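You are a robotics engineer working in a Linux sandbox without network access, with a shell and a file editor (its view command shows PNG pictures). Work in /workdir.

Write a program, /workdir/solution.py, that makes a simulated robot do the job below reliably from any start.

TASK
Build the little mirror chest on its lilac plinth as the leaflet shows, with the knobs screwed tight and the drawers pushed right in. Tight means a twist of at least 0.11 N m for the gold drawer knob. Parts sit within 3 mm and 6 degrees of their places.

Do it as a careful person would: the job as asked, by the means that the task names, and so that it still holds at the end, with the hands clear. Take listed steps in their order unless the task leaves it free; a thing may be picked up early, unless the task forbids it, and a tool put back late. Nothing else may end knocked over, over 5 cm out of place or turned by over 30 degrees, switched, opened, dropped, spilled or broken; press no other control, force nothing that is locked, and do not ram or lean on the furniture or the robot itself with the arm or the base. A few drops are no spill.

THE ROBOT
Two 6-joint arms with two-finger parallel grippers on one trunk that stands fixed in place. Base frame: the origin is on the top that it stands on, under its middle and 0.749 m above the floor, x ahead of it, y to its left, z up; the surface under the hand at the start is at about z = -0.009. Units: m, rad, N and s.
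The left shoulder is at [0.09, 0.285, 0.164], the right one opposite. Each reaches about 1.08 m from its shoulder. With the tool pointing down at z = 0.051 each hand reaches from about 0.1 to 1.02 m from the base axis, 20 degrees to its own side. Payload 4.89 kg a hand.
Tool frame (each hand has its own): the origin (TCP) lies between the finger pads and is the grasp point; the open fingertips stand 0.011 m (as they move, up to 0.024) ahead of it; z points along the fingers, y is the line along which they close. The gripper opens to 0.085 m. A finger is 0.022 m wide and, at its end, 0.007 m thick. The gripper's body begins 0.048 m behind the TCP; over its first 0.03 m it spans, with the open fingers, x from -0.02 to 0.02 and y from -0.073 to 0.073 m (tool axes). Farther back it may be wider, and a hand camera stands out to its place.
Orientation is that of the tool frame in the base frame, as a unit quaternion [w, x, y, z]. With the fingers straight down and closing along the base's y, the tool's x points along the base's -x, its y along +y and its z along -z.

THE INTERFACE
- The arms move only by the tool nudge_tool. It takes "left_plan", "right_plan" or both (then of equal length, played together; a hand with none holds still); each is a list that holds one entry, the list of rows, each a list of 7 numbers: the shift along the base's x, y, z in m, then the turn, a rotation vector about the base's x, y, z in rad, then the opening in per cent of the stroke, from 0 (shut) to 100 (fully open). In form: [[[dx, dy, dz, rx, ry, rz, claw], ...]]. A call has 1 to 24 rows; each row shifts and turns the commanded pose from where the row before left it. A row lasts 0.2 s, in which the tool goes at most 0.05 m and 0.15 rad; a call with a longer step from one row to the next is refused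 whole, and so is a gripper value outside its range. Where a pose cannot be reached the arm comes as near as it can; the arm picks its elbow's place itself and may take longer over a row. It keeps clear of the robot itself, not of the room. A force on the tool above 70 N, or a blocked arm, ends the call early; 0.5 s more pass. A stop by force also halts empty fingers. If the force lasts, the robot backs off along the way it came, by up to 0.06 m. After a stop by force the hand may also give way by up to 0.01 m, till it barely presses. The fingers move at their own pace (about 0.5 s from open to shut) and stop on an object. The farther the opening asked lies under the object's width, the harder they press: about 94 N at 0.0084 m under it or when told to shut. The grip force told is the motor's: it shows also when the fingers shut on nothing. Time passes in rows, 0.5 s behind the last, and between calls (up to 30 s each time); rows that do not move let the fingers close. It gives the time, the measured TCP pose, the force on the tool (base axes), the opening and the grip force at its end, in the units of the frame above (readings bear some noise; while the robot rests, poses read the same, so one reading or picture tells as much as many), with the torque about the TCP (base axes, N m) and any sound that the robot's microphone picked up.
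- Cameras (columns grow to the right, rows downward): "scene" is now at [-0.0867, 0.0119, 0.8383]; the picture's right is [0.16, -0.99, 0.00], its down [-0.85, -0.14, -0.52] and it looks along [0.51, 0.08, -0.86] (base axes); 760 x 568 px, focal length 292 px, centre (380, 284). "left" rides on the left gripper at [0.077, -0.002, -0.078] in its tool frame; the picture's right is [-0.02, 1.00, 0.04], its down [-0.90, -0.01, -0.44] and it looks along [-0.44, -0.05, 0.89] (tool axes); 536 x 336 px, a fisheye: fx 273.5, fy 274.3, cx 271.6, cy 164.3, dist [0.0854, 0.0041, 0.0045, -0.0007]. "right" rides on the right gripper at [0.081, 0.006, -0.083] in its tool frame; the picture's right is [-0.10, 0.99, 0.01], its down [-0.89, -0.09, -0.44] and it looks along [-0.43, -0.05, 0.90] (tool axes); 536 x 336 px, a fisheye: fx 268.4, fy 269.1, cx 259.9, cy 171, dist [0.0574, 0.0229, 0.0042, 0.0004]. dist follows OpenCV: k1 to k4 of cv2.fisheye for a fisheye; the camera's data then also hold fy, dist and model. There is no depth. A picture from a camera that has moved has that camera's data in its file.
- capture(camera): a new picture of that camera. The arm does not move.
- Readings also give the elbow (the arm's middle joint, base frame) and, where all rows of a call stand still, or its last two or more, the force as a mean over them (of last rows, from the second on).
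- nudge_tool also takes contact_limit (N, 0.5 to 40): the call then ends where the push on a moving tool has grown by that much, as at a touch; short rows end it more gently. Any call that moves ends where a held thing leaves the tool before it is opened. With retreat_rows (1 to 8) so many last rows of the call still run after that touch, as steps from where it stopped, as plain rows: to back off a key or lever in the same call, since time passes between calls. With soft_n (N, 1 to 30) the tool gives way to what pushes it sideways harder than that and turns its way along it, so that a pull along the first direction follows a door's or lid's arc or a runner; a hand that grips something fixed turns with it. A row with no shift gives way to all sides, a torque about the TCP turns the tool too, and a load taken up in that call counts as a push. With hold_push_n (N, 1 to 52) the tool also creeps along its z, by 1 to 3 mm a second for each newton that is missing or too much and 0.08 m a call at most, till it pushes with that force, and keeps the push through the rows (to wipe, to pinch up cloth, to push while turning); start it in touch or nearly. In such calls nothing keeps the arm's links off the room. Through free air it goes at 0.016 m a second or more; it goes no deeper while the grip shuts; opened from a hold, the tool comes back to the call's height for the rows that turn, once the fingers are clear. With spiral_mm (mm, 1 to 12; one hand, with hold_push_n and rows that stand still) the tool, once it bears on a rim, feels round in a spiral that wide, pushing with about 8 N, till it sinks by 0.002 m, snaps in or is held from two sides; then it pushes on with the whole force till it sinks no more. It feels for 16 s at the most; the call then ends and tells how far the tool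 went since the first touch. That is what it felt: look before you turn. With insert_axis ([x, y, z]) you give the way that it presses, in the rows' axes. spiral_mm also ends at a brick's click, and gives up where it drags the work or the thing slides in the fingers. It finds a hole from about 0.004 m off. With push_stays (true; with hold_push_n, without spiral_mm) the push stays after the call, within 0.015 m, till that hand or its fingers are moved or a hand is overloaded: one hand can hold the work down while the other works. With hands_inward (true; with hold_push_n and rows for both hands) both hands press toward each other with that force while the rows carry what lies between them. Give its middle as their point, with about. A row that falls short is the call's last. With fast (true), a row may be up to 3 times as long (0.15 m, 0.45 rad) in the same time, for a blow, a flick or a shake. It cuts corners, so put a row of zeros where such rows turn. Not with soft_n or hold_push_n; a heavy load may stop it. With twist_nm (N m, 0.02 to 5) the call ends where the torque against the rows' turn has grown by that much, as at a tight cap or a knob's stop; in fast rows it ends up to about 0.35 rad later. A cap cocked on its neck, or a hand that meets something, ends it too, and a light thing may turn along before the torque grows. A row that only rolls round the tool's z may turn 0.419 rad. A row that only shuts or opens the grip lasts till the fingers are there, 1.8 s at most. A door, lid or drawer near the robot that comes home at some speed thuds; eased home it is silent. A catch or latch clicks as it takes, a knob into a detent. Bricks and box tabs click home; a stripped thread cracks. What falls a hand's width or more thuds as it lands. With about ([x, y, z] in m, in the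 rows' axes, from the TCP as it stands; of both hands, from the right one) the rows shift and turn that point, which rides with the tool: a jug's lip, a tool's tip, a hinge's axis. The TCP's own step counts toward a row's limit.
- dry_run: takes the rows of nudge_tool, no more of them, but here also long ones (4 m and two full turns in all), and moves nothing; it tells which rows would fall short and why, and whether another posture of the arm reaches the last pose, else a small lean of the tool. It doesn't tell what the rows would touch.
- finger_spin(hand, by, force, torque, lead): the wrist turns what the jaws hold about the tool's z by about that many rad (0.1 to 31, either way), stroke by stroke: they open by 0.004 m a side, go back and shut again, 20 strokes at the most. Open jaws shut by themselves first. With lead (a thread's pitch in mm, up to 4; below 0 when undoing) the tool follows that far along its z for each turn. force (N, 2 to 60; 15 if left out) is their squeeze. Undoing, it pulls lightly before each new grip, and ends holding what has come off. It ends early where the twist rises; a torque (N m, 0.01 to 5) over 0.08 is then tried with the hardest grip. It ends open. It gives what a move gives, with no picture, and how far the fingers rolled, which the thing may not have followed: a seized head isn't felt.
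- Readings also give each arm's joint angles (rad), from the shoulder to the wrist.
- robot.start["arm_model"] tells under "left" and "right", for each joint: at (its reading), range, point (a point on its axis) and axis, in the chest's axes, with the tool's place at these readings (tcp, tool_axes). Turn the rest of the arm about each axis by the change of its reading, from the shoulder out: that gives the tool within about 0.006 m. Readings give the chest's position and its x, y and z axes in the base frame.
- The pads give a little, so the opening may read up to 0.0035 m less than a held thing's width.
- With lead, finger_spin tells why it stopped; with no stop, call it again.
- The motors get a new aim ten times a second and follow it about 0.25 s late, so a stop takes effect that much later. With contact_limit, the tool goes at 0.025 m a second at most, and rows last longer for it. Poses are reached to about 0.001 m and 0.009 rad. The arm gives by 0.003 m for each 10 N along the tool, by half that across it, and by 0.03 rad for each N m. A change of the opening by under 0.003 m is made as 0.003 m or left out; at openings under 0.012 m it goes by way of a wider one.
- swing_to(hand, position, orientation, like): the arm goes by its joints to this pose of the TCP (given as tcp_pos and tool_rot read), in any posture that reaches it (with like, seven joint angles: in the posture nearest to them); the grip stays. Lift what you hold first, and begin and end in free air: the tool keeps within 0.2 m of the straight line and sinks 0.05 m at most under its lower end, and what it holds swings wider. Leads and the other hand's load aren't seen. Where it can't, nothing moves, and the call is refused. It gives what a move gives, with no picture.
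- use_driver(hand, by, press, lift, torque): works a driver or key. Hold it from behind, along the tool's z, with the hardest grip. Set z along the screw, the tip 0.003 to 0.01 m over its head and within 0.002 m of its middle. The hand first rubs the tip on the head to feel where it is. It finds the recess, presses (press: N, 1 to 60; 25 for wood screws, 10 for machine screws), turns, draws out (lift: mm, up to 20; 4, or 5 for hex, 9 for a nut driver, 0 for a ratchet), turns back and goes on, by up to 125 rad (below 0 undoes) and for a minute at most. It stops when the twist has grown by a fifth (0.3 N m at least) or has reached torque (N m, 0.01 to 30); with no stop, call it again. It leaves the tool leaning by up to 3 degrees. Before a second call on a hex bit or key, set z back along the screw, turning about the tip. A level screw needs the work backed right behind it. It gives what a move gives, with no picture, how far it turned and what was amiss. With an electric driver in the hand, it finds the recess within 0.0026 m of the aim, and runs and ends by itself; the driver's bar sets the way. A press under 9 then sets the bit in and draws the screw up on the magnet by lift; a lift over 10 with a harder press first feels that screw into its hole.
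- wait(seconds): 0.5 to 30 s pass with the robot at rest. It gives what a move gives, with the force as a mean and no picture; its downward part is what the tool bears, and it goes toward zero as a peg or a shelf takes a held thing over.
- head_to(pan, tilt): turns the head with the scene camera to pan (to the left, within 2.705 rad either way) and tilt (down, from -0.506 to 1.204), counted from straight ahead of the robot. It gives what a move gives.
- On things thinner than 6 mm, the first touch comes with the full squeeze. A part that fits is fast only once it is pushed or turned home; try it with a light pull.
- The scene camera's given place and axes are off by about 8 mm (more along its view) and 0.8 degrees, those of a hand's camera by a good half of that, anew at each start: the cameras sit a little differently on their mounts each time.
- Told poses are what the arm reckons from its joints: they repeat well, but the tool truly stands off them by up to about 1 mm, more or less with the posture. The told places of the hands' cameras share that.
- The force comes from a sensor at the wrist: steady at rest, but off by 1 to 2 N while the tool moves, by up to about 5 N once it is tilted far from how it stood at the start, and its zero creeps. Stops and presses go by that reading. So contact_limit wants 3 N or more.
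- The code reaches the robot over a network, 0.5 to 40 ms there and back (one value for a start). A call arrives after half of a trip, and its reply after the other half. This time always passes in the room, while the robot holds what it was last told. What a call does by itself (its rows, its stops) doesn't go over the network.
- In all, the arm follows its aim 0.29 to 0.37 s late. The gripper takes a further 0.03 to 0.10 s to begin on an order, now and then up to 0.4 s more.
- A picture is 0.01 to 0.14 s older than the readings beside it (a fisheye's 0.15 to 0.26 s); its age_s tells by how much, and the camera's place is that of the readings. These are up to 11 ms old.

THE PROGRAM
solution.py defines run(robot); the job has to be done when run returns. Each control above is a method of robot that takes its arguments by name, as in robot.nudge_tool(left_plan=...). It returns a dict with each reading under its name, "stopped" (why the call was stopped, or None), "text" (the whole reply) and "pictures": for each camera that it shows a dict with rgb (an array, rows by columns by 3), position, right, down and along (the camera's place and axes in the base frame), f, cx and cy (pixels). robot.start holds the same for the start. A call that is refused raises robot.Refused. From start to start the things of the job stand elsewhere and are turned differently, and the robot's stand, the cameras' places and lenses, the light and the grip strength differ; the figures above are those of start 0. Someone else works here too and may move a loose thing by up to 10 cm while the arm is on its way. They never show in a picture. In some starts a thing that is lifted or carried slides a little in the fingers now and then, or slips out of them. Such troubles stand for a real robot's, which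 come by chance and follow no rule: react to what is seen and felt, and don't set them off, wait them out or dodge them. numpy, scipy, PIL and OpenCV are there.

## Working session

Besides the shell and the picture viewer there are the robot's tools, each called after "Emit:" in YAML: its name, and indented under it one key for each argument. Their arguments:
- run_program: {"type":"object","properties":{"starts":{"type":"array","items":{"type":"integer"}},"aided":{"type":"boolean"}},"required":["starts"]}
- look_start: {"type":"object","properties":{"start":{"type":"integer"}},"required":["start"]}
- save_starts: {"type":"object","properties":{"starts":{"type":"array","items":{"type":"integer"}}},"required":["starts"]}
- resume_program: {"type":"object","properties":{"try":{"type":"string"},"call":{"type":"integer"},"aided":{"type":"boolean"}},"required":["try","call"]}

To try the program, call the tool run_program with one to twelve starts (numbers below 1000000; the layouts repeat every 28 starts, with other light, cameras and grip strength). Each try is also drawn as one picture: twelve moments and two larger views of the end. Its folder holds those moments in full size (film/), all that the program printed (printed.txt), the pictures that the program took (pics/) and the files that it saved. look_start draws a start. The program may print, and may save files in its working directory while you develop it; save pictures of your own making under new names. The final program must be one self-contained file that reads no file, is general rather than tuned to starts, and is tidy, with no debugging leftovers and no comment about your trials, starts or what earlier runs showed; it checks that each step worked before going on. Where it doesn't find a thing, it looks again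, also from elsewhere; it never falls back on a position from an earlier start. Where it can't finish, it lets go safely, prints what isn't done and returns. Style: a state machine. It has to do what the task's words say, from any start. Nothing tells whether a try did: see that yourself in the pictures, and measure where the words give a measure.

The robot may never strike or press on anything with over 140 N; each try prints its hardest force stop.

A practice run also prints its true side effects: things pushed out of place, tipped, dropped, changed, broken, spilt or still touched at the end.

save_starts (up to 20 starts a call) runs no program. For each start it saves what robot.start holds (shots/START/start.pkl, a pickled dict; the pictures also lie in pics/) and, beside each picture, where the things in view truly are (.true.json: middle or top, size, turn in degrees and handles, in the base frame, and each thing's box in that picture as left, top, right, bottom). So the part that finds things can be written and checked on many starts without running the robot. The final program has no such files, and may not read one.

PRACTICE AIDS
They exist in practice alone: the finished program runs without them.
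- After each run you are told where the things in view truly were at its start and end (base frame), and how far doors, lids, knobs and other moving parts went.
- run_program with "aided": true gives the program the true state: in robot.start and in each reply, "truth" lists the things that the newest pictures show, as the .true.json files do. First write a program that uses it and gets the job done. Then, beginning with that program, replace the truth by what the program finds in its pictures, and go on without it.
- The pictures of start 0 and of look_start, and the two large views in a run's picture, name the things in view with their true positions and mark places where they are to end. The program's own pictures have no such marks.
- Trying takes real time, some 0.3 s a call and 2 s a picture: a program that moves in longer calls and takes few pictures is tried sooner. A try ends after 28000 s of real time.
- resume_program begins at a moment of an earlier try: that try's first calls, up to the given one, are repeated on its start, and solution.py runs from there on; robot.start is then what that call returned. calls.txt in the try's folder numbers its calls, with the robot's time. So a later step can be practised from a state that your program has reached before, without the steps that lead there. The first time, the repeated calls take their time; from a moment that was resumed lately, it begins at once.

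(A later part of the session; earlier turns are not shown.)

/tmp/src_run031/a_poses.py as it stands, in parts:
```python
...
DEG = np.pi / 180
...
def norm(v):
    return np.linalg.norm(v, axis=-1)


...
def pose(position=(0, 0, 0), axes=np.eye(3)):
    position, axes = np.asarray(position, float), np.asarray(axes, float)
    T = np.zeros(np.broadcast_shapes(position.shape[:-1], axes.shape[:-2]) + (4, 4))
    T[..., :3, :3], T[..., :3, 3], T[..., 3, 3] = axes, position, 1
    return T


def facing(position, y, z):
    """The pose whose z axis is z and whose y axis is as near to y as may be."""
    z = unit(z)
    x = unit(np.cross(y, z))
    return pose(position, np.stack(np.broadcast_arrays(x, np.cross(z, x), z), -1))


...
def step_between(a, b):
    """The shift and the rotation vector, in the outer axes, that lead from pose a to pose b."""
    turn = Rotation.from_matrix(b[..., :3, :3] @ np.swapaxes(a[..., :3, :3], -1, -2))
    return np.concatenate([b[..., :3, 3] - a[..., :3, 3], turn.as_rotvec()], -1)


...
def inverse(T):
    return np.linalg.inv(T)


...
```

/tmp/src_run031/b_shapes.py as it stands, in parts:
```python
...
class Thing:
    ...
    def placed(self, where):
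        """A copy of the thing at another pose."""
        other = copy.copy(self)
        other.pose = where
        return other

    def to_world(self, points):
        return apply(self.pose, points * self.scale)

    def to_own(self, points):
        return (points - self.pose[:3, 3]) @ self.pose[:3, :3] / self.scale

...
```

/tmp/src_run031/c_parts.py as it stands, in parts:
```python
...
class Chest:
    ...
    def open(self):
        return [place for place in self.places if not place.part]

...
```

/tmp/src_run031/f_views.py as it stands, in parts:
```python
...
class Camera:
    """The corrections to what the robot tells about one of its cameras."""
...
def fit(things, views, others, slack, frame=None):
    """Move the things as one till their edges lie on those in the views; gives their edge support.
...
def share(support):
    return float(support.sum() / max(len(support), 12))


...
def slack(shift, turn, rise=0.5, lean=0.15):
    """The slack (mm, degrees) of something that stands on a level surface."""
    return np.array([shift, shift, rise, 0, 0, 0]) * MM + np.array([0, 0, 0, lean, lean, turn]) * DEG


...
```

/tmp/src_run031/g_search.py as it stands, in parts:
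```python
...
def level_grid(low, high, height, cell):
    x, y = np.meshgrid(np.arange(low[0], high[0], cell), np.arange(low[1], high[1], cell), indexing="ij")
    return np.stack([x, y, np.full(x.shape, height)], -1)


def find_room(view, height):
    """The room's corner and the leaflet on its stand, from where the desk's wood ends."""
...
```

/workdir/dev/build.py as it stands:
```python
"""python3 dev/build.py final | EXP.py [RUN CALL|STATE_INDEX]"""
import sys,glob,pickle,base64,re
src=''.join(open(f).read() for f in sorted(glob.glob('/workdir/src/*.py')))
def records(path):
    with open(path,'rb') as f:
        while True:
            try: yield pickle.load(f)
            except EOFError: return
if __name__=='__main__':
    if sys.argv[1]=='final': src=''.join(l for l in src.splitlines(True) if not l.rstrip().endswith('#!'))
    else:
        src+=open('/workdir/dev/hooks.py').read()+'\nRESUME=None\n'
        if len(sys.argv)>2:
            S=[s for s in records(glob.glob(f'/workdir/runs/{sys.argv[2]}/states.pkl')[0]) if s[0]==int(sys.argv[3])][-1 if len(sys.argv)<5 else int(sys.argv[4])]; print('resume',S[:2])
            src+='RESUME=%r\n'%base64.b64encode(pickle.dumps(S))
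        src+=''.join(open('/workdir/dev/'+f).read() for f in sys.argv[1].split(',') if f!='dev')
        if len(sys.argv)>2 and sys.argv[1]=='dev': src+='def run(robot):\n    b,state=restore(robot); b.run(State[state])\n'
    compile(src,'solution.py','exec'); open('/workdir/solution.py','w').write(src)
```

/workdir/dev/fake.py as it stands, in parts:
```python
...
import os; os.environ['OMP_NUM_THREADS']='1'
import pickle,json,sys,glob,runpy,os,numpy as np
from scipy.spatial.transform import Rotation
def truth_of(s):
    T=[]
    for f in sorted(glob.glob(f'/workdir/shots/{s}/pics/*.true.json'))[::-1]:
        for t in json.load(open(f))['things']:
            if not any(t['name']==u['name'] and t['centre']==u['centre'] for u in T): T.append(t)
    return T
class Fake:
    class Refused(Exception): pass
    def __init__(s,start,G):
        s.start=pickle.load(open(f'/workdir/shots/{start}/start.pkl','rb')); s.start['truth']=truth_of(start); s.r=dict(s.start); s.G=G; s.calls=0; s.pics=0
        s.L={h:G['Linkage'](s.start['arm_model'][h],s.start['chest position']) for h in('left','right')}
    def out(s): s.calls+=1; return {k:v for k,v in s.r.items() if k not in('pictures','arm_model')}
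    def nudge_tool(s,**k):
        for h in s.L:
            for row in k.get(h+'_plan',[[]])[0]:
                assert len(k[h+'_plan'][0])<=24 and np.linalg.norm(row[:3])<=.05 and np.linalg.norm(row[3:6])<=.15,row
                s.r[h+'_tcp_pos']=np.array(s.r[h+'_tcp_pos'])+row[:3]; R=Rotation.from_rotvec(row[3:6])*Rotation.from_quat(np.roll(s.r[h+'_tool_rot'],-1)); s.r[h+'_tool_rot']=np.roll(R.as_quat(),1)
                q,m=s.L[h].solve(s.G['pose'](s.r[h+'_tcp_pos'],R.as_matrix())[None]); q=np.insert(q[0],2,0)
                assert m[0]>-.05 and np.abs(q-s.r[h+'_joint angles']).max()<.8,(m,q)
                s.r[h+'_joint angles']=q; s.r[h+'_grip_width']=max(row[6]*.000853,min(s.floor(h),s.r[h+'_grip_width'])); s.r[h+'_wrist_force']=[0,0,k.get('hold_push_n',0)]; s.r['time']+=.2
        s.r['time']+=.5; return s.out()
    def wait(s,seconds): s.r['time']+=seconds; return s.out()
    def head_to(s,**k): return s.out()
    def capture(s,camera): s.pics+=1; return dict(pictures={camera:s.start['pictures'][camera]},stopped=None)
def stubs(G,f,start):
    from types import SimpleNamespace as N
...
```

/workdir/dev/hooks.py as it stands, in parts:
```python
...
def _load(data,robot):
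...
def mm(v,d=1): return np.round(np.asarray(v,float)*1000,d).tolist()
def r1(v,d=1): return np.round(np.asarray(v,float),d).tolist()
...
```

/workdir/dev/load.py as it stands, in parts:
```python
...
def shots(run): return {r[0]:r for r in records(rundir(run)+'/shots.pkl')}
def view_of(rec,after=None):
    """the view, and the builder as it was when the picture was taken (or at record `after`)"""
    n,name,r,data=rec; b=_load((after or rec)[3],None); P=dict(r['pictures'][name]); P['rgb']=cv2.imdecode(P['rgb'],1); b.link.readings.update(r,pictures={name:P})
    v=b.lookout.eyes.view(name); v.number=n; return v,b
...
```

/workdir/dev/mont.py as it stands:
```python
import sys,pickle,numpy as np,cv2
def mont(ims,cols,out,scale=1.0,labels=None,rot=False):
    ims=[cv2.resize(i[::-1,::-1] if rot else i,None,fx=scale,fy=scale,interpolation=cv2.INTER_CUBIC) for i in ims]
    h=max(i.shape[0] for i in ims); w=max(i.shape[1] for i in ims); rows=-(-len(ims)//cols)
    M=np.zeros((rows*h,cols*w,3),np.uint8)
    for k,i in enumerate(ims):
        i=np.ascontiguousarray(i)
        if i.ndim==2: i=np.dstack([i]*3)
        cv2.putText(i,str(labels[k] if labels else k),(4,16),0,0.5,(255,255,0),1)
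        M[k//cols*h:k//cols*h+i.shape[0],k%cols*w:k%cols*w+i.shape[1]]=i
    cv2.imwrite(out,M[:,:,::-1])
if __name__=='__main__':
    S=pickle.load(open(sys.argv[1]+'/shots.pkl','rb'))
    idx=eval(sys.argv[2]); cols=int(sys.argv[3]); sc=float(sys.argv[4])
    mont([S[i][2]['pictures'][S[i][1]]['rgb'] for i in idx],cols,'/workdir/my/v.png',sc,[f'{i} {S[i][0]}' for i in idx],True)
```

```bash
cd /workdir/dev; cat > /tmp/a.py <<'E'
exec(open('/workdir/dev/load.py').read().split("if __name__")[0])
class Mosaic:
    def __init__(s,views): s.views=views
    def weights(s,points):
        flat=points.reshape(-1,3)
        return np.array([v.shows(flat)/norm(flat-v.eye)**6 for v in s.views]).reshape(-1,*points.shape[:-1])
    def colours(s,points):
        w=s.weights(points)+1e-9
        return (np.array([v.colours(points) for v in s.views])*w[...,None]).sum(0)/w.sum(0)[...,None]
    def shows(s,points): return s.weights(points).max(0)>0
def desc(r):
    C,L=r; back=-C.to_own(np.array([0,.2,0]))[0]; left=-C.to_own(np.array([.4,0,0]))[1]
    e=L.to_world(np.array([[0,L.shape.low[1],0],[0,L.shape.high[1],0]]))
    return np.array([back*1000,left*1000,np.arctan2(C.pose[1,0],C.pose[0,0])/DEG*10,*(e[:,:2].ravel()*1000)])
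ims=[]
for d in sorted(glob.glob('/workdir/runs/03[01]_*')):
    run=d.split('/')[-1]; S={}
    st=[s for s in records(d+'/states.pkl')]; c0=[s[0] for s in st if s[1]=='SEARCH'][0]
    for r in records(d+'/shots.pkl'):
        if r[0]>c0+45: break
        S[r[0]]=r
    keys=sorted(S); sv=[k for k in keys if k>c0][:12]; sc=[k for k in keys if S[k][1]=='scene'][-1]
    v,b=view_of(S[sc],S[sv[0]]); h=b.desk.height
    cal=desc(find_room(v,h)); v.camera=Camera(); raw=desc(find_room(v,h))
    M=Mosaic([view_of(S[k])[0] for k in sv])
    try: hand=desc(find_room(M,h))
    except Trouble as e: hand=np.zeros(7)
    print(run,r1(hand,0),'cal',(cal-hand).round().astype(int),'raw',(raw-hand).round().astype(int),flush=True)
    if run in('031_start26','031_start50'): ims.append((M.colours(level_grid((-0.1,-0.7),(1,.95),h,.003))[::-1,::-1]**(1/2.2)*255).astype(np.uint8))
mont(ims,2,'my/v.png',1.0,[0,1],False)
E
python3 /tmp/a.py
```

```text
030_start10 [729.0, 647.0, -48.0, 486.0, -213.0, 520.0, 193.0] cal [  0  -4   0  -4 -52  -1 -16] raw [-12 -36  12  -7 -77 -10 -40]
030_start14 [716.0, 592.0, 12.0, 488.0, -314.0, 497.0, 146.0] cal [-9 -1  4  0  4  0  4] raw [15  3  4 20  7 14  7]
030_start15 [736.0, 624.0, 0.0, 534.0, -260.0, 534.0, 204.0] cal [  0   0   0   0   4   0 -16] raw [-13   6  -8 -20   5 -13 -15]
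030_start16 [746.0, 608.0, -28.0, 516.0, -302.0, 538.0, 158.0] cal [ -4   0   0   1  12  -1 -24] raw [-20   4   0 -15  17 -17 -19]
030_start17 [718.0, 692.0, 52.0, 519.0, -179.0, 498.0, 265.0] cal [-4  4  0 -1 24  0 -4] raw [-9 14 -8 -6 32 -4  4]
030_start18 [708.0, 604.0, 0.0, 504.0, -296.0, 507.0, 156.0] cal [  0   0   0   6  12   3 -24] raw [ 13   5  -4   6   8   9 -28]
030_start19 [712.0, 592.0, -12.0, 487.0, -321.0, 503.0, 131.0] cal [-3 -3 -4  0  0  0  0] raw [-15 -38   8   2 -10  -7 -17]
030_start20 [705.0, 638.0, 32.0, 522.0, -279.0, 496.0, 200.0] cal [ -4   0   0  -2   0   2 -11] raw [  1 -15  -4  -2 -15   9 -26]
030_start21 [695.0, 618.0, 72.0, 522.0, -304.0, 466.0, 164.0] cal [-5  6 -8 -3  4  0  5] raw [-16 -20   0   0  -9  -3 -13]
030_start24 [710.0, 680.0, -28.0, 446.0, -275.0, 484.0, 212.0] cal [-4  0  0  4 14 -4 -9] raw [-11  14   8   7  37  -5   6]
030_start50 [612.0, 583.0, 68.0, 462.0, -344.0, 407.0, 121.0] cal [-4 -4  0  6 -1 -1 -2] raw [16  4 12 29 -8 15 -2]
030_start9 [715.0, 670.0, 60.0, 559.0, -295.0, 515.0, 191.0] cal [  0  -4   0   0  -4   1 -16] raw [ -8  20 -12 -14  12  -6  -4]
031_start10 [729.0, 647.0, -48.0, 486.0, -209.0, 520.0, 197.0] cal [ -5  -5   4  -5 -56  -2 -20] raw [-12 -36  12  -7 -81 -10 -44]
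031_start15 [736.0, 624.0, 0.0, 534.0, -260.0, 534.0, 204.0] cal [  0   0   0   0   4   0 -16] raw [-13   6  -8 -20   5 -13 -15]
031_start17 [718.0, 692.0, 52.0, 522.0, -180.0, 494.0, 272.0] cal [ -3   5  -4  -4  25   4 -11] raw [-9 14 -8 -9 32  0 -3]
031_start18 [708.0, 604.0, 0.0, 504.0, -296.0, 507.0, 132.0] cal [ 0  0  0  6 12  3  0] raw [13  5 -4  6  8  9 -4]
031_start2 [735.0, 702.0, -20.0, 499.0, -179.0, 531.0, 276.0] cal [-4  0  0  0 25  4 -7] raw [-35 -15  -4 -24  23 -21 -13]
031_start20 [705.0, 638.0, 32.0, 522.0, -279.0, 495.0, 204.0] cal [ -4   0   0  -4   1   3 -15] raw [  1 -15  -4  -2 -15   9 -30]
031_start25 [694.0, 644.0, 40.0, 527.0, -309.0, 472.0, 107.0] cal [-1 -1  4  8 -1  0 -6] raw [  4 -12   0  11  -3   9 -11]
031_start26 [751.0, 638.0, -32.0, 538.0, -265.0, 525.0, 175.0] cal [ 44  64   0  24 -23  30  -7] raw [  7  15   4   4 -12   5 -24]
031_start27 [719.0, 669.0, 48.0, 511.0, -162.0, 469.0, 296.0] cal [ 12  28   0   1  17   7 -11] raw [  0   4   0   1  21   7 -19]
031_start35 [746.0, 612.0, -28.0, 489.0, -325.0, 533.0, 125.0] cal [  3   6  -8 -13   9   6 -34] raw [ -1  14  -8 -16  17   2 -29]
031_start5 [736.0, 668.0, 0.0, 487.0, -328.0, 510.0, 147.0] cal [ -1  -1   4   0   5   4 -31] raw [ -5  19   4  -9  22  -1 -14]
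031_start50 [612.0, 583.0, 68.0, 462.0, -344.0, 407.0, 121.0] cal [12 24  0 15 -8  6  7] raw [16  4 12 29 -8 15 -2]
```

View /workdir/my/v.png

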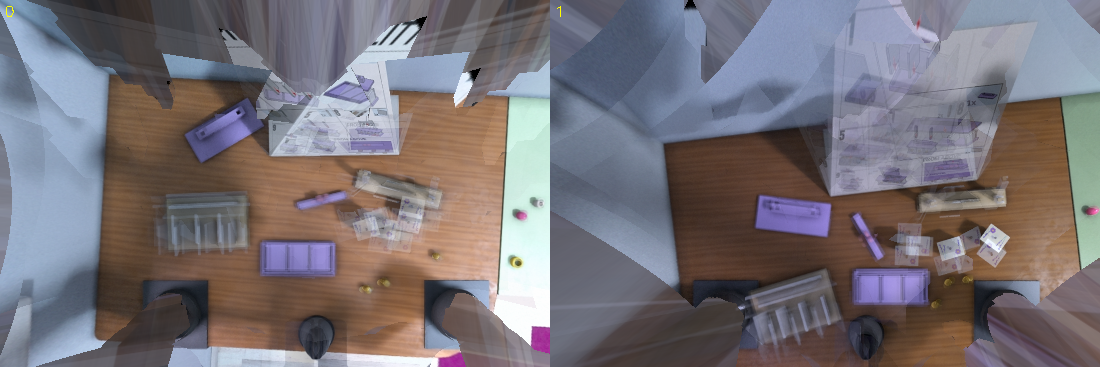

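```bash
cd /workdir/dev; python3 - <<'E'
s=open('/tmp/a.py').read().split("ims=[]")[0]
s+='''
import pickle
for d in sorted(glob.glob('/workdir/runs/03[01]_*'))+sorted(glob.glob('/workdir/runs/025_*')):
    run=d.split('/')[-1]; S={}
    if run[:3]=='030' and glob.glob(d.replace('030_','031_')): continue
    st=[s for s in records(d+'/states.pkl')]; c0=[s[0] for s in st if s[1]=='SEARCH'][0]
    for r in records(d+'/shots.pkl'):
        if r[0]>c0+45: break
        S[r[0]]=r
    keys=sorted(S); sv=[k for k in keys if k>c0][:12]; sc=[k for k in keys if S[k][1]=='scene'][-1]
    try: v,b=view_of(S[sc],S[sv[0]]); after=_load([s for s in st if s[1]=='CHOOSE'][0][2],None)
    except Exception as e: print(run,'skip'); continue
    h=b.desk.height
    hand=desc(find_room(Mosaic([view_of(S[k])[0] for k in sv]),h)); out=[(desc(find_room(v,h))-hand)[[0,1,3]].round().astype(int)]
    print(run,r1(np.r_[step_between(pose(),v.camera.mount),v.camera.zoom,v.camera.bulge,v.camera.slip]/Camera.DOUBT),end=' ')
    known=[t for t in after.desk.things if not isinstance(t,Part) or t.kind.name in('long wall','short wall','post','pane')]
    told=v.told
    for raw in (0,1):
        v.told=told
        if raw: v.camera=Camera()
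        things=[t.placed(t.pose) for t in known]
        frame=facing(things[0].middle,v.pose[:3,1],things[0].middle-v.eye)
        for sl in ([slack(30,1.5,15,1)] if raw else [])+[slack(5,2,25,3)]: seen=share(fit(things,[v],(),sl,frame))
        v.told=known[0].pose@inverse(things[0].pose)@v.told
        out+=[round(seen,2),(desc(find_room(v,h))-hand)[[0,1,3]].round().astype(int)]
    print(*out,flush=True)
'''
open('/tmp/b.py','w').write(s)
E
python3 /tmp/b.py
```

```text
030_start14 [0.1, 0.5, -0.3, -0.8, 0.2, -0.0, -0.2, -0.0, -0.1, -0.3] [-9 -1  0] 0.84 [-5 -5  0] 0.83 [-5 -5  0]
030_start16 [0.0, -0.5, 0.7, 0.7, 0.2, -0.2, 0.6, 0.0, -0.1, 0.4] [-4  0  1] 0.85 [-4 -4  1] 0.85 [-4 -4  1]
030_start19 [-0.4, 0.0, -1.5, 0.0, -1.0, 0.9, -1.2, -0.0, 0.4, 0.1] [-3 -3  0] 0.86 [-4 -4  0] 0.87 [-4 -4  0]
030_start21 [-0.4, -0.0, -0.6, 0.0, -0.9, 0.8, -0.5, -0.0, 0.4, 0.1] [-5  6 -3] 0.84 [1 1 1] 0.84 [1 1 1]
030_start24 [0.4, 0.0, -0.9, -0.1, 0.9, 0.9, -0.6, -0.0, -0.7, 0.1] [-4  0  4] 0.86 [-4 -4  3] 0.86 [-4 -4  3]
030_start9 [0.5, -0.5, 0.4, 0.5, 0.8, -1.0, 0.3, 0.0, -0.3, 0.1] [ 0 -4  0] 0.88 [ 0 -4  0] 0.88 [ 0 -4  0]
031_start10 [-0.9, -0.5, 0.3, 0.2, -1.2, 0.9, 0.2, 0.0, 0.6, 0.0] [-5 -5 -5] 0.85 [-4 -4 -3] 0.84 [-4 -4 -3]
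031_start15 [0.2, -0.7, 0.7, 0.6, 0.0, -1.0, 0.5, 0.0, 0.0, 0.2] [0 0 0] 0.85 [-4  0 -2] 0.85 [-4  0 -2]
031_start17 [0.4, -0.2, -0.1, 0.3, 0.5, -0.3, -0.1, -0.0, -0.3, 0.1] [-3  5 -4] 0.87 [-3  1 -4] 0.87 [-4  0 -4]
031_start18 [0.0, -0.0, 0.4, -0.3, -0.2, -0.6, 0.3, 0.0, 0.1, -0.2] [0 0 6] 0.91 [0 0 6] 0.91 [0 0 6]
031_start2 [-0.2, -0.5, 0.0, 1.3, -0.1, -0.3, 0.1, 0.1, 0.2, 0.6] [-4  0  0] 0.86 [-4 -4  1] 0.86 [-4 -4  1]
031_start20 [-0.3, 0.2, -0.1, -0.2, -0.8, -0.6, -0.1, 0.0, 0.4, -0.1] [-4  0 -4] 0.81 [-5 -1 -2] 0.81 [-5 -1 -2]
031_start25 [-0.2, 0.2, -0.8, -0.4, -0.3, -0.4, -0.6, -0.0, 0.1, -0.1] [-1 -1  8] 0.88 [-4 -4  3] 0.87 [-4 -4  3]
031_start26 [0.1, -0.6, -3.9, 0.2, -0.4, 0.1, -3.2, -0.1, -0.1, 0.6] [44 64 24] 0.46 [18 39 22] 0.82 [-4  0  0]
031_start27 [0.1, 0.5, -2.2, -0.0, -0.2, -0.3, -1.7, -0.1, -0.0, 0.3] [12 28  1] 0.85 [-4  0 -2] 0.85 [-4  0 -2]
031_start35 [0.1, -0.3, -0.4, -0.0, 0.5, -0.2, -0.3, -0.0, -0.2, 0.0] [  3   6 -13] 0.88 [  0   0 -10] 0.88 [ -4   0 -10]
031_start5 [0.5, -0.4, 0.3, 0.2, 0.8, 0.2, 0.2, 0.0, -0.3, -0.0] [-1 -1  0] 0.88 [0 0 0] 0.88 [0 4 0]
031_start50 [-0.3, 0.0, -1.6, -0.7, -0.2, 0.9, -1.2, -0.0, 0.4, -0.2] [12 24 15] 0.88 [0 0 6] 0.87 [-4  0  6]
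025_start0 [-0.1, 0.2, -1.5, -0.0, 0.2, 1.0, -1.1, -0.0, -0.1, 0.3] [207  -1 186] 0.86 [209  -2 193] 0.86 [209  -2 193]
025_start1 [0.1, 0.1, 0.6, -0.5, 0.4, -1.3, 0.4, 0.1, -0.1, -0.3] [3 3 0] 0.8 [0 0 0] 0.8 [0 0 0]
025_start12 [-0.2, -0.9, 0.5, 1.3, -0.5, 1.3, 0.4, 0.0, 0.2, 0.5] [ 0 -4 -1] 0.83 [-4 -4 -1] 0.84 [ 0 -4 -1]
025_start2 [-0.2, -0.9, 0.0, 1.2, -0.3, -0.5, 0.0, -0.0, -0.0, 0.4] [ 0  0 -1] 0.88 [0 0 0] 0.88 [0 0 0]
025_start22 [-0.0, -0.4, 1.3, 0.9, -0.3, -0.1, 0.8, 0.1, 0.0, 0.2] [-4  0  3] 0.87 [0 0 3] 0.87 [0 4 3]
025_start3 [0.0, -0.2, -0.2, -0.0, -0.0, -0.2, -0.1, -0.0, 0.0, 0.1] [-4  0  0] 0.84 [-5 -1  0] 0.84 [-5 -1  0]
025_start39 [0.1, -0.1, 0.7, -0.1, 0.5, 0.6, 0.6, 0.0, -0.2, -0.1] [-5 -1  0] 0.85 [-5 -5  0] 0.85 [-5 -5  0]
025_start41 [-0.1, 0.1, -0.6, -0.4, -0.3, -1.0, -0.5, -0.0, 0.1, -0.2] [237  -3 221] 0.86 [237  -3 221] 0.86 [237  -3 221]
025_start5 [0.5, -0.4, 0.5, 0.2, 0.8, 0.2, 0.3, 0.0, -0.3, -0.0] [95 -1 -4] 0.87 [92  0  0] 0.87 [92  0  0]
025_start6 [0.6, 0.1, -1.8, 1.0, -0.4, -0.6, -1.6, 0.0, 0.2, 0.5] [19 19  8] 0.88 [3 3 0] 0.88 [ 3 -1  0]
025_start7 [0.1, -0.4, 0.1, 0.4, 0.5, -0.3, 0.0, 0.0, -0.2, 0.1] [209   2 145] 0.87 [212  -4 145] 0.88 [212  -4 145]
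025_start8 [-0.1, -0.1, 1.5, 0.0, 0.0, 0.7, 1.1, 0.0, 0.0, -0.1] [-4 -4  4] 0.82 [-5 -5  4] 0.82 [ 0 -4  4]
```

```bash
cd /workdir/dev; python3 - <<'E'
s=open('/tmp/b.py').read()
a=s.index("    print(run,r1(np.r_[step"); b=s.index("    known=")
s=s[:a]+"    print(run,end=' ')\n"+s[b:]
a=s.index("    told=v.told")
s=s[:a]+'''    v.camera=Camera(); told=v.told
    for grp,sls in ((known[:1],[slack(32,.5,4,.3)]),(known,[slack(32,.5,4,.3),slack(6,2,20,2)])):
        things=[t.placed(t.pose) for t in grp]; v.told=told
        frame=facing(things[0].middle,v.pose[:3,1],things[0].middle-v.eye)
        for sl in sls: seen=share(fit(things,[v],(),sl,frame))
        v.told=known[0].pose@inverse(things[0].pose)@v.told
        out+=[round(seen,2),mm(norm(things[0].middle-known[0].middle),0),(desc(find_room(v,h))-hand)[[0,1,3]].round().astype(int)]
    print(*out,flush=True)
'''
open('/tmp/c.py','w').write(s)
E
python3 /tmp/c.py
```

```text
030_start14 [-9 -1  0] 0.89 14.0 [-1 -1  4] 0.83 14.0 [-5 -5  0]
030_start16 [-4  0  1] 0.88 15.0 [-4  4  1] 0.85 17.0 [-4 -4  1]
030_start19 [-3 -3  0] 0.89 17.0 [-11 -18   0] 0.87 25.0 [-4 -4  0]
030_start21 [-5  6 -3] 0.94 16.0 [-8 -4  0] 0.84 16.0 [1 1 1]
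030_start24 [-4  0  4] 0.89 14.0 [-9 -1  5] 0.86 18.0 [-4 -4  3]
030_start9 [ 0 -4  0] 0.9 16.0 [-1  6 -2] 0.88 17.0 [ 0 -4  0]
031_start10 [-5 -5 -5] 0.94 23.0 [ -4 -12   5] 0.84 23.0 [-4 -4 -3]
031_start15 [0 0 0] 0.87 11.0 [0 4 0] 0.85 14.0 [-4  0 -2]
031_start17 [-3  5 -4] 0.89 11.0 [-5  6 -4] 0.87 11.0 [-4  0 -4]
031_start18 [0 0 6] 0.91 4.0 [ 4  4 10] 0.91 7.0 [0 0 6]
031_start2 [-4  0  0] 0.95 20.0 [-7 -3  2] 0.86 19.0 [-4 -4  1]
031_start20 [-4  0 -4] 0.9 13.0 [-4 -4 -6] 0.81 14.0 [-5 -1 -2]
031_start25 [-1 -1  8] 0.94 11.0 [-4 -4  3] 0.87 13.0 [-4 -4  3]
031_start26 [44 64 24] 0.6 6.0 [15 15 12] 0.6 17.0 [ 1 -7 -4]
031_start27 [12 28  1] 0.9 3.0 [-4  4 -3] 0.85 6.0 [-4  0 -2]
031_start35 [  3   6 -13] 0.94 7.0 [ -1  10 -17] 0.88 7.0 [  0   0 -10]
031_start5 [-1 -1  0] 0.9 15.0 [ 0  8 -4] 0.88 15.0 [0 4 0]
031_start50 [12 24 15] 0.9 13.0 [ 3  3 10] 0.87 16.0 [-4  0  6]
025_start0 [207  -1 186] 0.81 4.0 [196 -12 185] 0.86 20.0 [209  -2 193]
025_start1 [3 3 0] 0.86 12.0 [9 9 1] 0.8 16.0 [0 0 0]
025_start12 [ 0 -4 -1] 0.84 25.0 [-7 -6  1] 0.84 25.0 [ 0 -4 -1]
025_start2 [ 0  0 -1] 0.97 20.0 [-4 -4  0] 0.88 20.0 [0 0 0]
025_start22 [-4  0  3] 0.93 16.0 [-4  4  3] 0.87 19.0 [0 4 3]
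025_start3 [-4  0  0] 0.93 1.0 [-4  0  0] 0.84 2.0 [-5 -1  0]
025_start39 [-5 -1  0] 0.89 8.0 [-1  3  4] 0.85 12.0 [-5 -5  0]
025_start41 [237  -3 221] 0.97 8.0 [239  -6 220] 0.86 12.0 [237  -3 221]
025_start5 [95 -1 -4] 0.91 14.0 [96  8  0] 0.87 15.0 [92  0  0]
025_start6 [19 19  8] 0.93 15.0 [3 3 0] 0.88 18.0 [ 3 -1  0]
025_start7 [209   2 145] 0.92 11.0 [209   6 144] 0.88 10.0 [212  -4 145]
025_start8 [-4 -4  4] 0.83 4.0 [7 7 8] 0.82 19.0 [ 0 -4  4]
```

```bash
cd /workdir; cat src/h_plans.py
```

```text
# ------------------------------------------------------------------ planning

Plan = namedtuple("Plan", "cost arm part grip pick hold goal place", defaults=[None] * 3)
Strokes = namedtuple("Strokes", "swing first last pressing")
HOVER, PICK_GAP, RELEASE_GAP = 0.1, 16 * MM, 8 * MM
KNOB_OUT, KNOB_STANDOFF = 4 * MM, 24 * MM


def cheapest(plans):
    return min((plan for plan in plans if plan.cost < np.inf), key=lambda plan: plan.cost, default=None)


def backed(tools, distances):
    """Each tool pose drawn back along its fingers by each of the distances."""
    return np.reshape(tools, (-1, 1, 4, 4)) @ pose(-np.multiply.outer(distances, EZ))


def awkwardness(desk, arm, ways, width):
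    """How tight and how strained each way (a few tool poses) is; infinite if it is blocked."""
    costs = np.full(len(ways), np.inf)
    usable = ways[:, 0, 2, 2] < -0.3
    if usable.any():
        usable[usable] = desk.clearance(arm, ways[usable, 0], width) > MM
    if usable.any():
        tools = ways[usable].reshape(-1, 4, 4)
        gaps = desk.clearance(arm, tools, width).reshape(usable.sum(), -1)
        margins = arm.linkage.solve(tools)[1].reshape(gaps.shape).min(1)
        cost = (8 * MM / gaps.clip(MM, 15 * MM)).mean(1) + 0.3 / margins.clip(0.05, 0.8)
        costs[usable] = np.where(gaps.min(1) > MM, cost, np.inf)
    return costs


def picks(desk, part, pairs=None):
    """The ways to take a part from where it is, with these pairs of an arm and a grip or with any."""
    for arm, grip in pairs or itertools.product(desk.arms, part.all_grips):
        tools = part.pose @ part.twins @ part.tool_for(grip)
        costs = awkwardness(desk, arm, backed(tools, (0, 0.012, 0.03, 0.06, HOVER)), grip.width * part.scale + PICK_GAP)
        tool = tools[costs.argmin()]
        refuges = costs.min() < np.inf and min(len(desk.refuges(arm, way)) for way in backed(tool, (0, HOVER))[0])
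        if refuges:
            yield Plan(costs.min() + grip.cost + norm(part.middle - arm.linkage.base) + 3 / refuges, arm, part, grip, tool)


def put_down(desk, plan, goal):
    """The plan, completed by letting the part go at the goal."""
    part = plan.part
    tools = part.twins @ part.tool_for(plan.grip)
    coming = goal @ pose(np.multiply.outer((0.012, 0.04, 0.08), EZ)) @ tools[:, None]
    ways = np.concatenate([backed(goal @ tools, (0, 0.03, 0.07)), coming], 1)
    costs = awkwardness(desk.without(part), plan.arm, ways, plan.grip.width * part.scale + RELEASE_GAP)
    return plan._replace(cost=plan.cost + costs.min(), hold=inverse(tools[costs.argmin()]), goal=goal)


def put_in(desk, chest, plan, place):
    """The plan, completed by fitting the part into its place."""
    goal, kind = chest.goal(place), place.kind
    plan = put_down(desk, plan, goal @ pose(EZ * kind.short))._replace(goal=goal, place=place)
    if plan.cost < np.inf and kind.name == "drawer":
        others = desk.without(plan.part, *chest.things).things
        if any(overlaps(plan.part.placed(goal @ pose(EZ * out)), others, -8 * MM, beneath=True) for out in (0.03, 0.1)):
            return plan._replace(cost=np.inf)
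    if plan.cost < np.inf and kind.name == "knob":
        swing = strokes(desk.without(plan.part), chest, plan.arm, goal, plan.hold).swing
        return plan._replace(cost=plan.cost + 4 * (80 * DEG / swing - 1) if swing > 25 * DEG else np.inf)
    return plan


def swung(goal, hold, angles, out):
    """The tool's poses as it turns a knob clockwise by the angles, that far out from its goal."""
    return goal @ pose(EZ * out) @ turned(-np.multiply.outer(angles, EZ)) @ inverse(hold)


def strokes(desk, chest, arm, goal, hold):
    """The widest swing with which the arm can turn a knob while the other hand presses on the top."""
    angles = np.arange(-70, 71, 10) * DEG
    near, far = swung(goal, hold, angles, KNOB_OUT), swung(goal, hold, angles, KNOB_STANDOFF)
    free = np.abs(near[:, 2, 1]) < np.sin(45 * DEG)
    for tools, room in ((near, 2 * MM), (far, 7 * MM)):
        free[free] = desk.clearance(arm, tools[free], 29 * MM) > room
    best = Strokes(0.0, 0.0, 0.0, None)
    for pressing in pressings(desk, desk.other(arm), chest.named("top")[0].part) if free.any() else ():
        clear = free.copy()
        for tools in (near, far):
            clear[clear] = desk.among([]).clearance(arm, tools[clear], 29 * MM, beside=hand_at(pressing, 0)) > 5 * MM
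        for run in ndimage.find_objects(ndimage.label(clear)[0]):
            if np.ptp(angles[run]) > best.swing + DEG:
                best = Strokes(np.ptp(angles[run]), *angles[run][[0, -1]], pressing)
        if (clear == free).all():
            break
    return best


def pressings(desk, arm, top):
    """The poses in which the arm's shut fingers can bear on the chest's top."""
    spots = [(x, y, z) for x in (0, -35, 35) for y, z in ((-11, 8), (19, 26))]
    tools = np.array([top.at(*spot) @ facing(EZ * fingertip(0), closing, -EZ)
                      for spot in spots for closing in (EX, -EX, EY, -EY)])
    return tools[awkwardness(desk, arm, backed(tools, (0.012, 0.06)), 0) < 3]


def drawer_pushes(desk, chest, place):
    """The ways to push a drawer home with the fingertips on its face."""
    drawer = chest.model(place)
    for arm, grip in itertools.product(desk.arms, DRAWER_PUSHES):
        tool = drawer.tool_for(grip)
        way = drawer.pose @ pose(np.multiply.outer((0.004, 0.02, 0.05), EZ)) @ tool
        cost = awkwardness(desk.without(place.part), arm, way[None], grip.width)[0]
        yield Plan(cost + grip.cost + sum(apart(arm.aim, way[0])), arm, drawer, grip, way[0], inverse(tool), drawer.pose, place)


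def patch(half_length, front, back):
    """Points just above the desk that cover a rectangle (mm) around the plinth."""
    xs, ys = np.linspace(-half_length, half_length, half_length // 11), np.linspace(front, back, (back - front) // 22)
    return tips(xs, ys) + EZ * 8 * MM


class Site:
    """Where the chest is to be built: the hands need room and reach at its front."""

    FOOT, AROUND, APRON = patch(105, -47, 47), patch(150, -90, 90), patch(115, -190, -90)
    LEAST_COST, HANDY = 5.5, 4.0

    def __init__(self, desk, chest):
        self.desk, self.chest = desk, chest
        start = chest.plinth.pose
        spots = np.vstack([level_grid((0.2, -0.1), (0.39, 0.2), start[2, 3], 0.03).reshape(-1, 3), start[:3, 3]])
        turns = turned(np.multiply.outer(np.arange(-175, 180, 14) * DEG, EZ)) @ pose(axes=start[:3, :3])
        sites = np.array([start, *(pose(spot) @ turn for spot in spots for turn in turns)])
        queue = sorted((effort + self.LEAST_COST, k, False) for k, effort in enumerate(self.efforts(sites)))
        takes = functools.lru_cache(maxsize=None)(lambda part: list(picks(desk, part)))
        while queue and queue[0][0] < np.inf:
            cost, k, worked_out = heapq.heappop(queue)
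            self.pose = sites[k]
            if not worked_out:
                heapq.heappush(queue, (cost - self.LEAST_COST + self.work_cost(), k, True))
            elif (self.reached or self.drag()) and all(self.set_aside(part, takes(part)) for part in self.in_the_way()):
                note("site", rel(start, self.pose), cost, [part.kind.name for part in self.in_the_way()])  #!
                return
        note("site: none")  #!
        self.pose = start

    @property
    def movable(self):
        """The parts that are neither in the chest nor in a rack's slot."""
        racks = [thing for thing in self.desk.things if thing.shape in RACKS]
        return [part for part in self.desk.without(*self.chest.things, *racks).things if not overlaps(part, racks, 4 * MM)]

    def astray(self):
        """The parts that have fallen over or lie on other things."""
        return [part for part in self.movable
                if not part.upright or part.to_world(part.shape.cover)[:, 2].min() > self.desk.height + 4 * MM]

    def swept(self, site):
        return apply(between(self.chest.plinth.pose, site, 10), self.FOOT * self.chest.scale).reshape(-1, 3)

    def efforts(self, sites):
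        """What it takes to bring the plinth to each site and to clear the room there."""
        start, movable = self.chest.plinth.pose, self.movable
        distances, angles = apart(start, sites)
        efforts = 1.5 * (np.arange(len(sites)) > 0) + distances / 0.1 + angles / (90 * DEG)
        swept, around, apron = np.array([self.swept(site) for site in sites]), apply(sites, self.AROUND), apply(sites, self.APRON)
        for thing in self.desk.without(*self.chest.things).things + self.desk.fixtures:
            passing, beside, ahead = (thing.gap(points, 0.015).min(1) for points in (swept, around, apron))
            if thing in movable:
                efforts += 1.2 * ((passing < 0.015) | (np.minimum(beside, ahead) < 0.005))
            else:
                efforts += np.where(passing < passing[0] - 0.006, np.inf, 400 * (0.005 - beside).clip(0))
        return efforts

    def preview(self, keep=()):
        """The desk and the chest at the site with its walls and top on; of the movable parts, those to keep."""
        chest = Chest(self.chest.plinth.placed(self.pose))
        for place in chest.places[:6]:
            place.part = chest.model(place)
        return self.desk.among(self.desk.without(*self.chest.things, *self.movable).things + chest.things + list(keep)), chest

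    @staticmethod
    def puts(desk, chest, place):
        for arm, grip in itertools.product(desk.arms, place.kind.grips):
            yield put_in(desk, chest, Plan(0.0, arm, chest.model(place), grip, None), place)

    def work_cost(self):
        """How awkward the outer knobs and drawers are to fit at the site."""
        desk, chest = self.preview()
        cost = 0.0
        for place in chest.named("knob")[::2] + chest.named("drawer")[::2]:
            if cost < np.inf:
                cost += min(plan.cost for plan in self.puts(desk, chest, place))
        return cost

    def drag(self):
        """A plan to slide the plinth to the site by its long wall, or None."""
        start, site, wall = self.chest.plinth.pose, self.pose, self.chest.model(self.chest.places[0])
        desk = self.desk.without(*self.movable, *self.chest.things)
        plans = []
        for arm, grip in itertools.product(desk.arms, wall.kind.grips[:6]):
            tool = wall.pose @ wall.tool_for(grip)
            way = np.array([start, *between(start, site, 18)]) @ inverse(start) @ tool
            cost = awkwardness(desk, arm, np.vstack([way, *backed(way[[0, -1]], [HOVER])])[None], grip.width + PICK_GAP)[0]
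            plans.append(Plan(cost + grip.cost, arm, self.chest.places[0].part, grip, tool, inverse(tool) @ start, site))
        return cheapest(plans)

    @property
    def reached(self):
        distance, angle = apart(self.chest.plinth.pose, self.pose)
        return distance < 0.01 and angle < 5 * DEG

    def in_the_path(self):
        """The parts that the plinth would run into."""
        return [part for part in self.movable if not self.reached and part.gap(self.swept(self.pose), 0.02).min() < 0.015]

    def in_the_way(self):
        """The parts in the plinth's path, and those that could not be taken from beside the chest."""
        desk, around = self.preview()[0], apply(self.pose, self.AROUND)
        return self.in_the_path() + [part for part in self.movable if part.gap(around, 0.06).min() < 0.05
                                     and not any(plan.cost < self.HANDY for plan in picks(desk, part))]

    def in_front(self):
        """The parts in front of the chest, nearest first."""
        mouth = apply(self.pose, patch(105, -130, -60))
        gaps = {part: part.gap(mouth, 0.1).min() for part in self.movable}
        return [part for part in sorted(gaps, key=gaps.get) if gaps[part] < 0.1]

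    def free_spots(self, part, rest):
        """Poses in which the part could rest so on the desk, clear of the work and the other things; best first."""
        cell, low = 0.01, np.array([-0.1, -0.55])
        grid = level_grid(low, (0.8, 0.7), self.desk.height + 6 * MM, cell)
        claimed = np.vstack([self.swept(self.pose), apply(self.pose, np.vstack([self.AROUND, self.APRON]))])
        room = np.min([spatial.KDTree(claimed).query(grid)[0],
                       *(thing.gap(grid, 0.06) for thing in self.desk.without(part).things + self.desk.fixtures)], 0)
        spots = pose(level_grid((0.08, -0.4), (0.62, 0.5), self.desk.height, 0.035).reshape(-1, 1, 3))
        turns = np.array(spins((0, 0, 0), 1 if part.shape is KNOB and rest[2, 2] else 10))
        spots = (spots @ turns @ rest).reshape(-1, 4, 4)
        cells = np.round((apply(spots, part.shape.cover)[..., :2] - low) / cell).astype(int)
        gaps = room[cells[..., 0], cells[..., 1]].min(1)
        order = np.argsort(norm(spots[:, :3, 3] - part.middle) - 8 * gaps)
        return spots[order[gaps[order] > 0.02]]

    def set_aside(self, part, takes):
        """A plan that stands the part on a free spot from which it can go on to its place, or None.

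        A fallen part may first have to be laid on another face, from which it can be turned farther.
        """
        desk, chest = self.preview()
        place = next(place for place, real in zip(chest.places, self.chest.places) if real.kind is part.kind and not real.part)
        desk = desk.without(*(other.part for other in chest.places[chest.places.index(place):]))
        onward = sorted(self.puts(desk, chest, place), key=lambda plan: plan.cost + plan.grip.cost)
        onward = [(plan.arm, plan.grip) for plan in onward[:4] if plan.cost < np.inf]
        later = self.desk if place.part else self.preview(self.movable)[0]
        takes, rests = sorted(takes, key=lambda plan: plan.cost), part.rests
        for k, rest in enumerate(rests[:1] if part.upright else rests):
            usable = [take for take in takes if part.can_rest(rest, take.grip)][:8]
            if k and usable:
                turning = [grip for grip in sorted(part.all_grips, key=lambda grip: grip.cost)
                           if part.can_rest(rest, grip) and any(part.can_rest(better, grip) for better in rests[:k])]
                onward = list(itertools.product(desk.arms, turning[:4]))
            for spot in self.free_spots(part, rest)[:200] if usable and onward else ():
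                if any(plan.cost - plan.grip.cost < self.HANDY for plan in picks(later.without(part), part.placed(spot), onward)):
                    plan = cheapest(put_down(self.desk, take, spot) for take in usable)
                    if plan:
                        return plan
        return None
```

```bash
cd /workdir; sed -n '/^Grip/,$p' src/c_parts.py | head -150
```

```text
Grip = namedtuple("Grip", "site width depth tilt cost")
TILTS = (0, 15, -15, 30, -30, 45, -45)


def grips(site, closing, width, depth, tilts=TILTS, flips=(1, -1), pointing=-EZ, cost=0.0):
    """Ways to pinch a part at a site, with the fingers reaching that deep past it (all in mm).

    The fingers point as given, turned about the closing line by each of the tilts (degrees).
    """
    return [Grip(facing(np.array(site) * MM, flip * closing, turned(closing * tilt * DEG)[:3, :3] @ pointing),
                 width * MM, depth * MM, tilt * DEG, cost + abs(tilt - tilts[0]) / 15)
            for tilt in tilts for flip in flips]


def twins(shape, *axes, steps=2):
    return [pose()] + [turned(axis * 2 * np.pi * k / steps, shape.middle) for axis in axes for k in range(1, steps)]


def tips(xs, ys):
    return np.array(list(itertools.product(xs, ys, [0]))) * MM


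KINDS = {kind.name: kind for kind in (
    Kind("top", TOP, twins(TOP), grips((0, 20, 26), EY, 24, 15, TILTS[:5]),
         np.vstack([tips(WALL_XS, (-40, 30)), tips((-98, 98), [37.5])]), 4 * MM),
    Kind("long wall", LONG_WALL, twins(LONG_WALL, EX, EY, EZ), grips((0, 0, 57), EY, 7, 28),
         tips((-98, 98), [0]), 7 * MM),
    Kind("short wall", SHORT_WALL, twins(SHORT_WALL, EX, EY, EZ), grips((0, 0, 57), EX, 7, 28),
         tips([0], (-35, 35)), 7 * MM),
    Kind("drawer", DRAWER, twins(DRAWER),
         grips((0, 0, 69), -EX, 54, 16, (45, 35, 55, 25, 65)) + grips((0, 0, 69), EX, 54, 16, TILTS[:3])
         + grips((0, 0, 69), EY, 44, 12, TILTS[:3]),
         tips((-26.5, 26.5), [0]), 74 * MM, 28 * MM),
    Kind("pane", PANE, twins(PANE, EX, EY, EZ), grips((0, 0, 71), EY, 5, 28),
         tips((-53.5, 53.5), [0]), 72 * MM),
    Kind("rail", RAIL, twins(RAIL, EZ), grips((0, 0, 16), EY, 18, 13, TILTS[:5]),
         tips((-58.5, 58.5), [0]), 7 * MM),
    Kind("post", POST, twins(POST), grips((0, 0, 84), EY, 16, 28) + grips((0, 0, 84), EX, 16, 28),
         tips((-5, 5), (-5, 5)), 12 * MM),
    Kind("knob", KNOB, twins(KNOB, EZ, steps=12),
         grips((0, 0, 18), EX, 21, 15.3, (55, 45), [1]) + grips((0, 0, 18), EX, 21, 15, [0], [1]),
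         tips([0], [0]), 8 * MM, 5 * MM))}
DRAWER_PUSHES = grips((0, -14, 72), -EX, 31, 0, (45, 35, 55))
QUARTER_TURNS = pose(axes=Rotation.create_group("O").as_matrix())


class Part(Thing):
    """A part of the kit."""

    def __init__(self, kind, where, scale):
        super().__init__(kind.shape, where, scale)
        self.kind, self.examined = kind, False

    @property
    def twins(self):
        return np.array([scaled(twin, self.scale) for twin in self.kind.twins])

    @property
    def look_alikes(self):
        """The moves that leave the part's main block about as it is, less those that are like another."""
        half, turns = self.shape.halves[0], [pose()]
        for turn in QUARTER_TURNS:
            if (np.abs(turn[:3, :3] @ half) < 1.35 * half).all() and all(apart(turn, other @ self.twins)[1].min() > 0.1 for other in turns):
                turns.append(turn)
        centre = self.at(*self.shape.middles[0] / MM)
        return centre @ turns @ inverse(centre)

    @property
    def upright(self):
        return (self.pose @ self.twins)[:, 2, 2].max() > np.cos(5 * DEG)

    @property
    def ups(self):
        """The part's own directions that may point up, less those that are like another."""
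        ups = []
        for up in (EZ, EX, EY, -EX, -EY, -EZ):
            if all((self.twins[:, :3, :3] @ up @ other).max() < 0.9 for other in ups):
                ups.append(up)
        return ups

    @property
    def rests(self):
        """The poses in which the part can lie at height zero, the upright one first."""
        turns = [inverse(facing((0, 0, 0), np.roll(up, -1), up)) for up in self.ups]
        return [pose(-EZ * apply(turn, self.shape.cover)[:, 2].min() * self.scale) @ turn for turn in turns]

    @property
    def all_grips(self):
        """The grips with which the part can be fitted, and dearer ones on its main block from every side."""
        middle, half, found = self.shape.middles[0] / MM, self.shape.halves[0] / MM, list(self.kind.grips)
        for up, closing in itertools.product(self.ups, np.eye(3)):
            height, width = 2 * half @ np.abs(up), 2 * half @ closing
            if not up @ closing and width < 75:
                for aside, depth in itertools.product((0, -0.6, 0.6), {min(height - 1.3, most) for most in (13, 24)}):
                    site = middle + half * (up + aside * np.cross(up, closing))
                    found += grips(site, closing, width, depth, (0, 30, -30, 45, -45, 58, -58), pointing=-up,
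                                   cost=3 + abs(aside) * norm(half) / 25)
        return found

    def can_rest(self, rest, grip):
        """Whether the hand points down and clears the desk when it holds the part so in that pose."""
        tools = rest @ self.twins @ self.tool_for(grip)
        tools = tools[tools[:, 2, 2] < -0.3]
        return (apply(tools, hand_points(grip.width * self.scale))[..., 2].min(1) > MM).any()

    def tool_for(self, grip):
        """The tool's pose in the part's frame."""
        reach = (grip.depth * self.scale - 11 * MM * abs(np.sin(grip.tilt))) / np.cos(grip.tilt)
        return scaled(grip.site, self.scale) @ pose(EZ * (reach - fingertip(grip.width * self.scale)))


def rack_shape(length, width, parts):
    """A board with a slot for the foot of each part."""
    feet = [(x, y, *KINDS[name].shape.solids[-1].high[:2] / MM + 0.7) for name, x, y in parts]
    return Shape([box("wood", length, width, (0, 14))]
                 + [box("hole", (x - dx, x + dx), (y - dy, y + dy), (5, 14)) for x, y, dx, dy in feet])


RACKS = {rack_shape(*size, parts): parts for *size, parts in (
    (230, 150, [("long wall", 0, -54.7)] + [("short wall", x, 27.2) for x in (-84, -28, 28, 84)]),
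    (250, 50, [("pane", 0, 0), ("post", -100, 0), ("post", 100, 0)]))}


def full_rack(shape, scale):
    """A rack, followed by the parts that come in it."""
    rack = Thing(shape, pose(), scale)
    return [rack] + [Part(KINDS[name], rack.at(x, y, 5), scale) for name, x, y in RACKS[shape]]


class Place:
    """Where a part belongs, in the plinth's frame. It goes in against its own z axis.

    A knob's place has that of its drawer as its host.
    """

    def __init__(self, kind, position, y=EY, z=EZ):
        self.kind, self.pose = KINDS[kind], facing(np.array(position) * MM, y, z)
        self.part, self.host, self.fault, self.pushes = None, None, None, 0


class Chest:
    """The plinth and the places on it, in the order of the leaflet."""

    def __init__(self, plinth):
        self.plinth = plinth
        self.places = [Place("long wall", (0, 37.5, 9)),
                       *(Place("short wall", (x, -5, 9)) for x in WALL_XS),
                       Place("top", (0, 0, 62)),
                       *(Place("drawer", (x, 34, 38), EZ, -EY) for x in BAY_XS),
                       *(Place("knob", (x, -38, 38), EZ, -EY) for x in BAY_XS),
```

```bash
cd /workdir; grep -A7 "#343 " runs/031_start15/log.txt | cut -c1-330 | head -16; grep -A1 "#482 " runs/031_start20/log.txt | head -2| cut -c1-330;  grep "#55[45] " runs/031_start2/log.txt | grep said | cut -c1-330; grep -h "said" runs/031_start50/log.txt | grep -v TOUCH | cut -c1-260 | head -8
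```

```text
  552 #343   chest 0.81 [0.0, -0.4, 0.1, -0.0, -0.0, 0.0]
  552 #343   seated? drawer 1 0.8 1.2 27.8 [1.2, -0.2, 27.8, -0.1, 0.0, 0.0]
  552 #343 == CHOOSE
  552 #343 plan Pushing drawer left 1.79 tilt 45.0
  552 #343 == DELIVER
  554 #344    said: right hand out of reach, approached as far as the arm can: row 6 (row 6: the arm would meet the other arm; short by 0.03 m and 0.122 rad)
  554 #344 TROUBLE the right arm fell short of its aim
  554 #344 == RECOVER
  554 #344 == CHOOSE
  554 #344 plan Pushing drawer left 1.79 tilt 45.0
  554 #344 == DELIVER
  555 #345    said: right hand out of reach, approached as far as the arm can: row 1 (row 1: the arm would meet the other arm; short by 0.032 m and 0.122 rad)
  840 #482    said: right hand out of reach, approached as far as the arm can: row 4 (row 4: the arm would meet the other arm; short by 0.009 m and 0.017 rad)
  840 #482 TROUBLE the right arm fell short of its aim
  914 #554    said: right hand out of reach, approached as far as the arm can: row 5 (row 5: the arm would meet the other arm; short by 0.034 m and 0.122 rad)
  915 #555    said: right hand out of reach, approached as far as the arm can: row 1 (row 1: the arm would meet the other arm; short by 0.039 m and 0.105 rad)
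  244 #146    said: the right tool went since the first touch: [-0.0001, 0.0031, -0.0003] | stops so far: 1, the hardest at 70 N | stopped in row 3 (right hand): the force on the tool passed its limit at 70 N (the readings are from after the stop); the command
  245 #147    said: stops so far: 1, the hardest at 70 N
  247 #149    said: stops so far: 1, the hardest at 70 N
  249 #150    said: stops so far: 1, the hardest at 70 N
  250 #151    said: stops so far: 1, the hardest at 70 N
  256 #153    said: stops so far: 1, the hardest at 70 N
  261 #154    said: stops so far: 1, the hardest at 70 N
  262 #155    said: stops so far: 1, the hardest at 70 N
```

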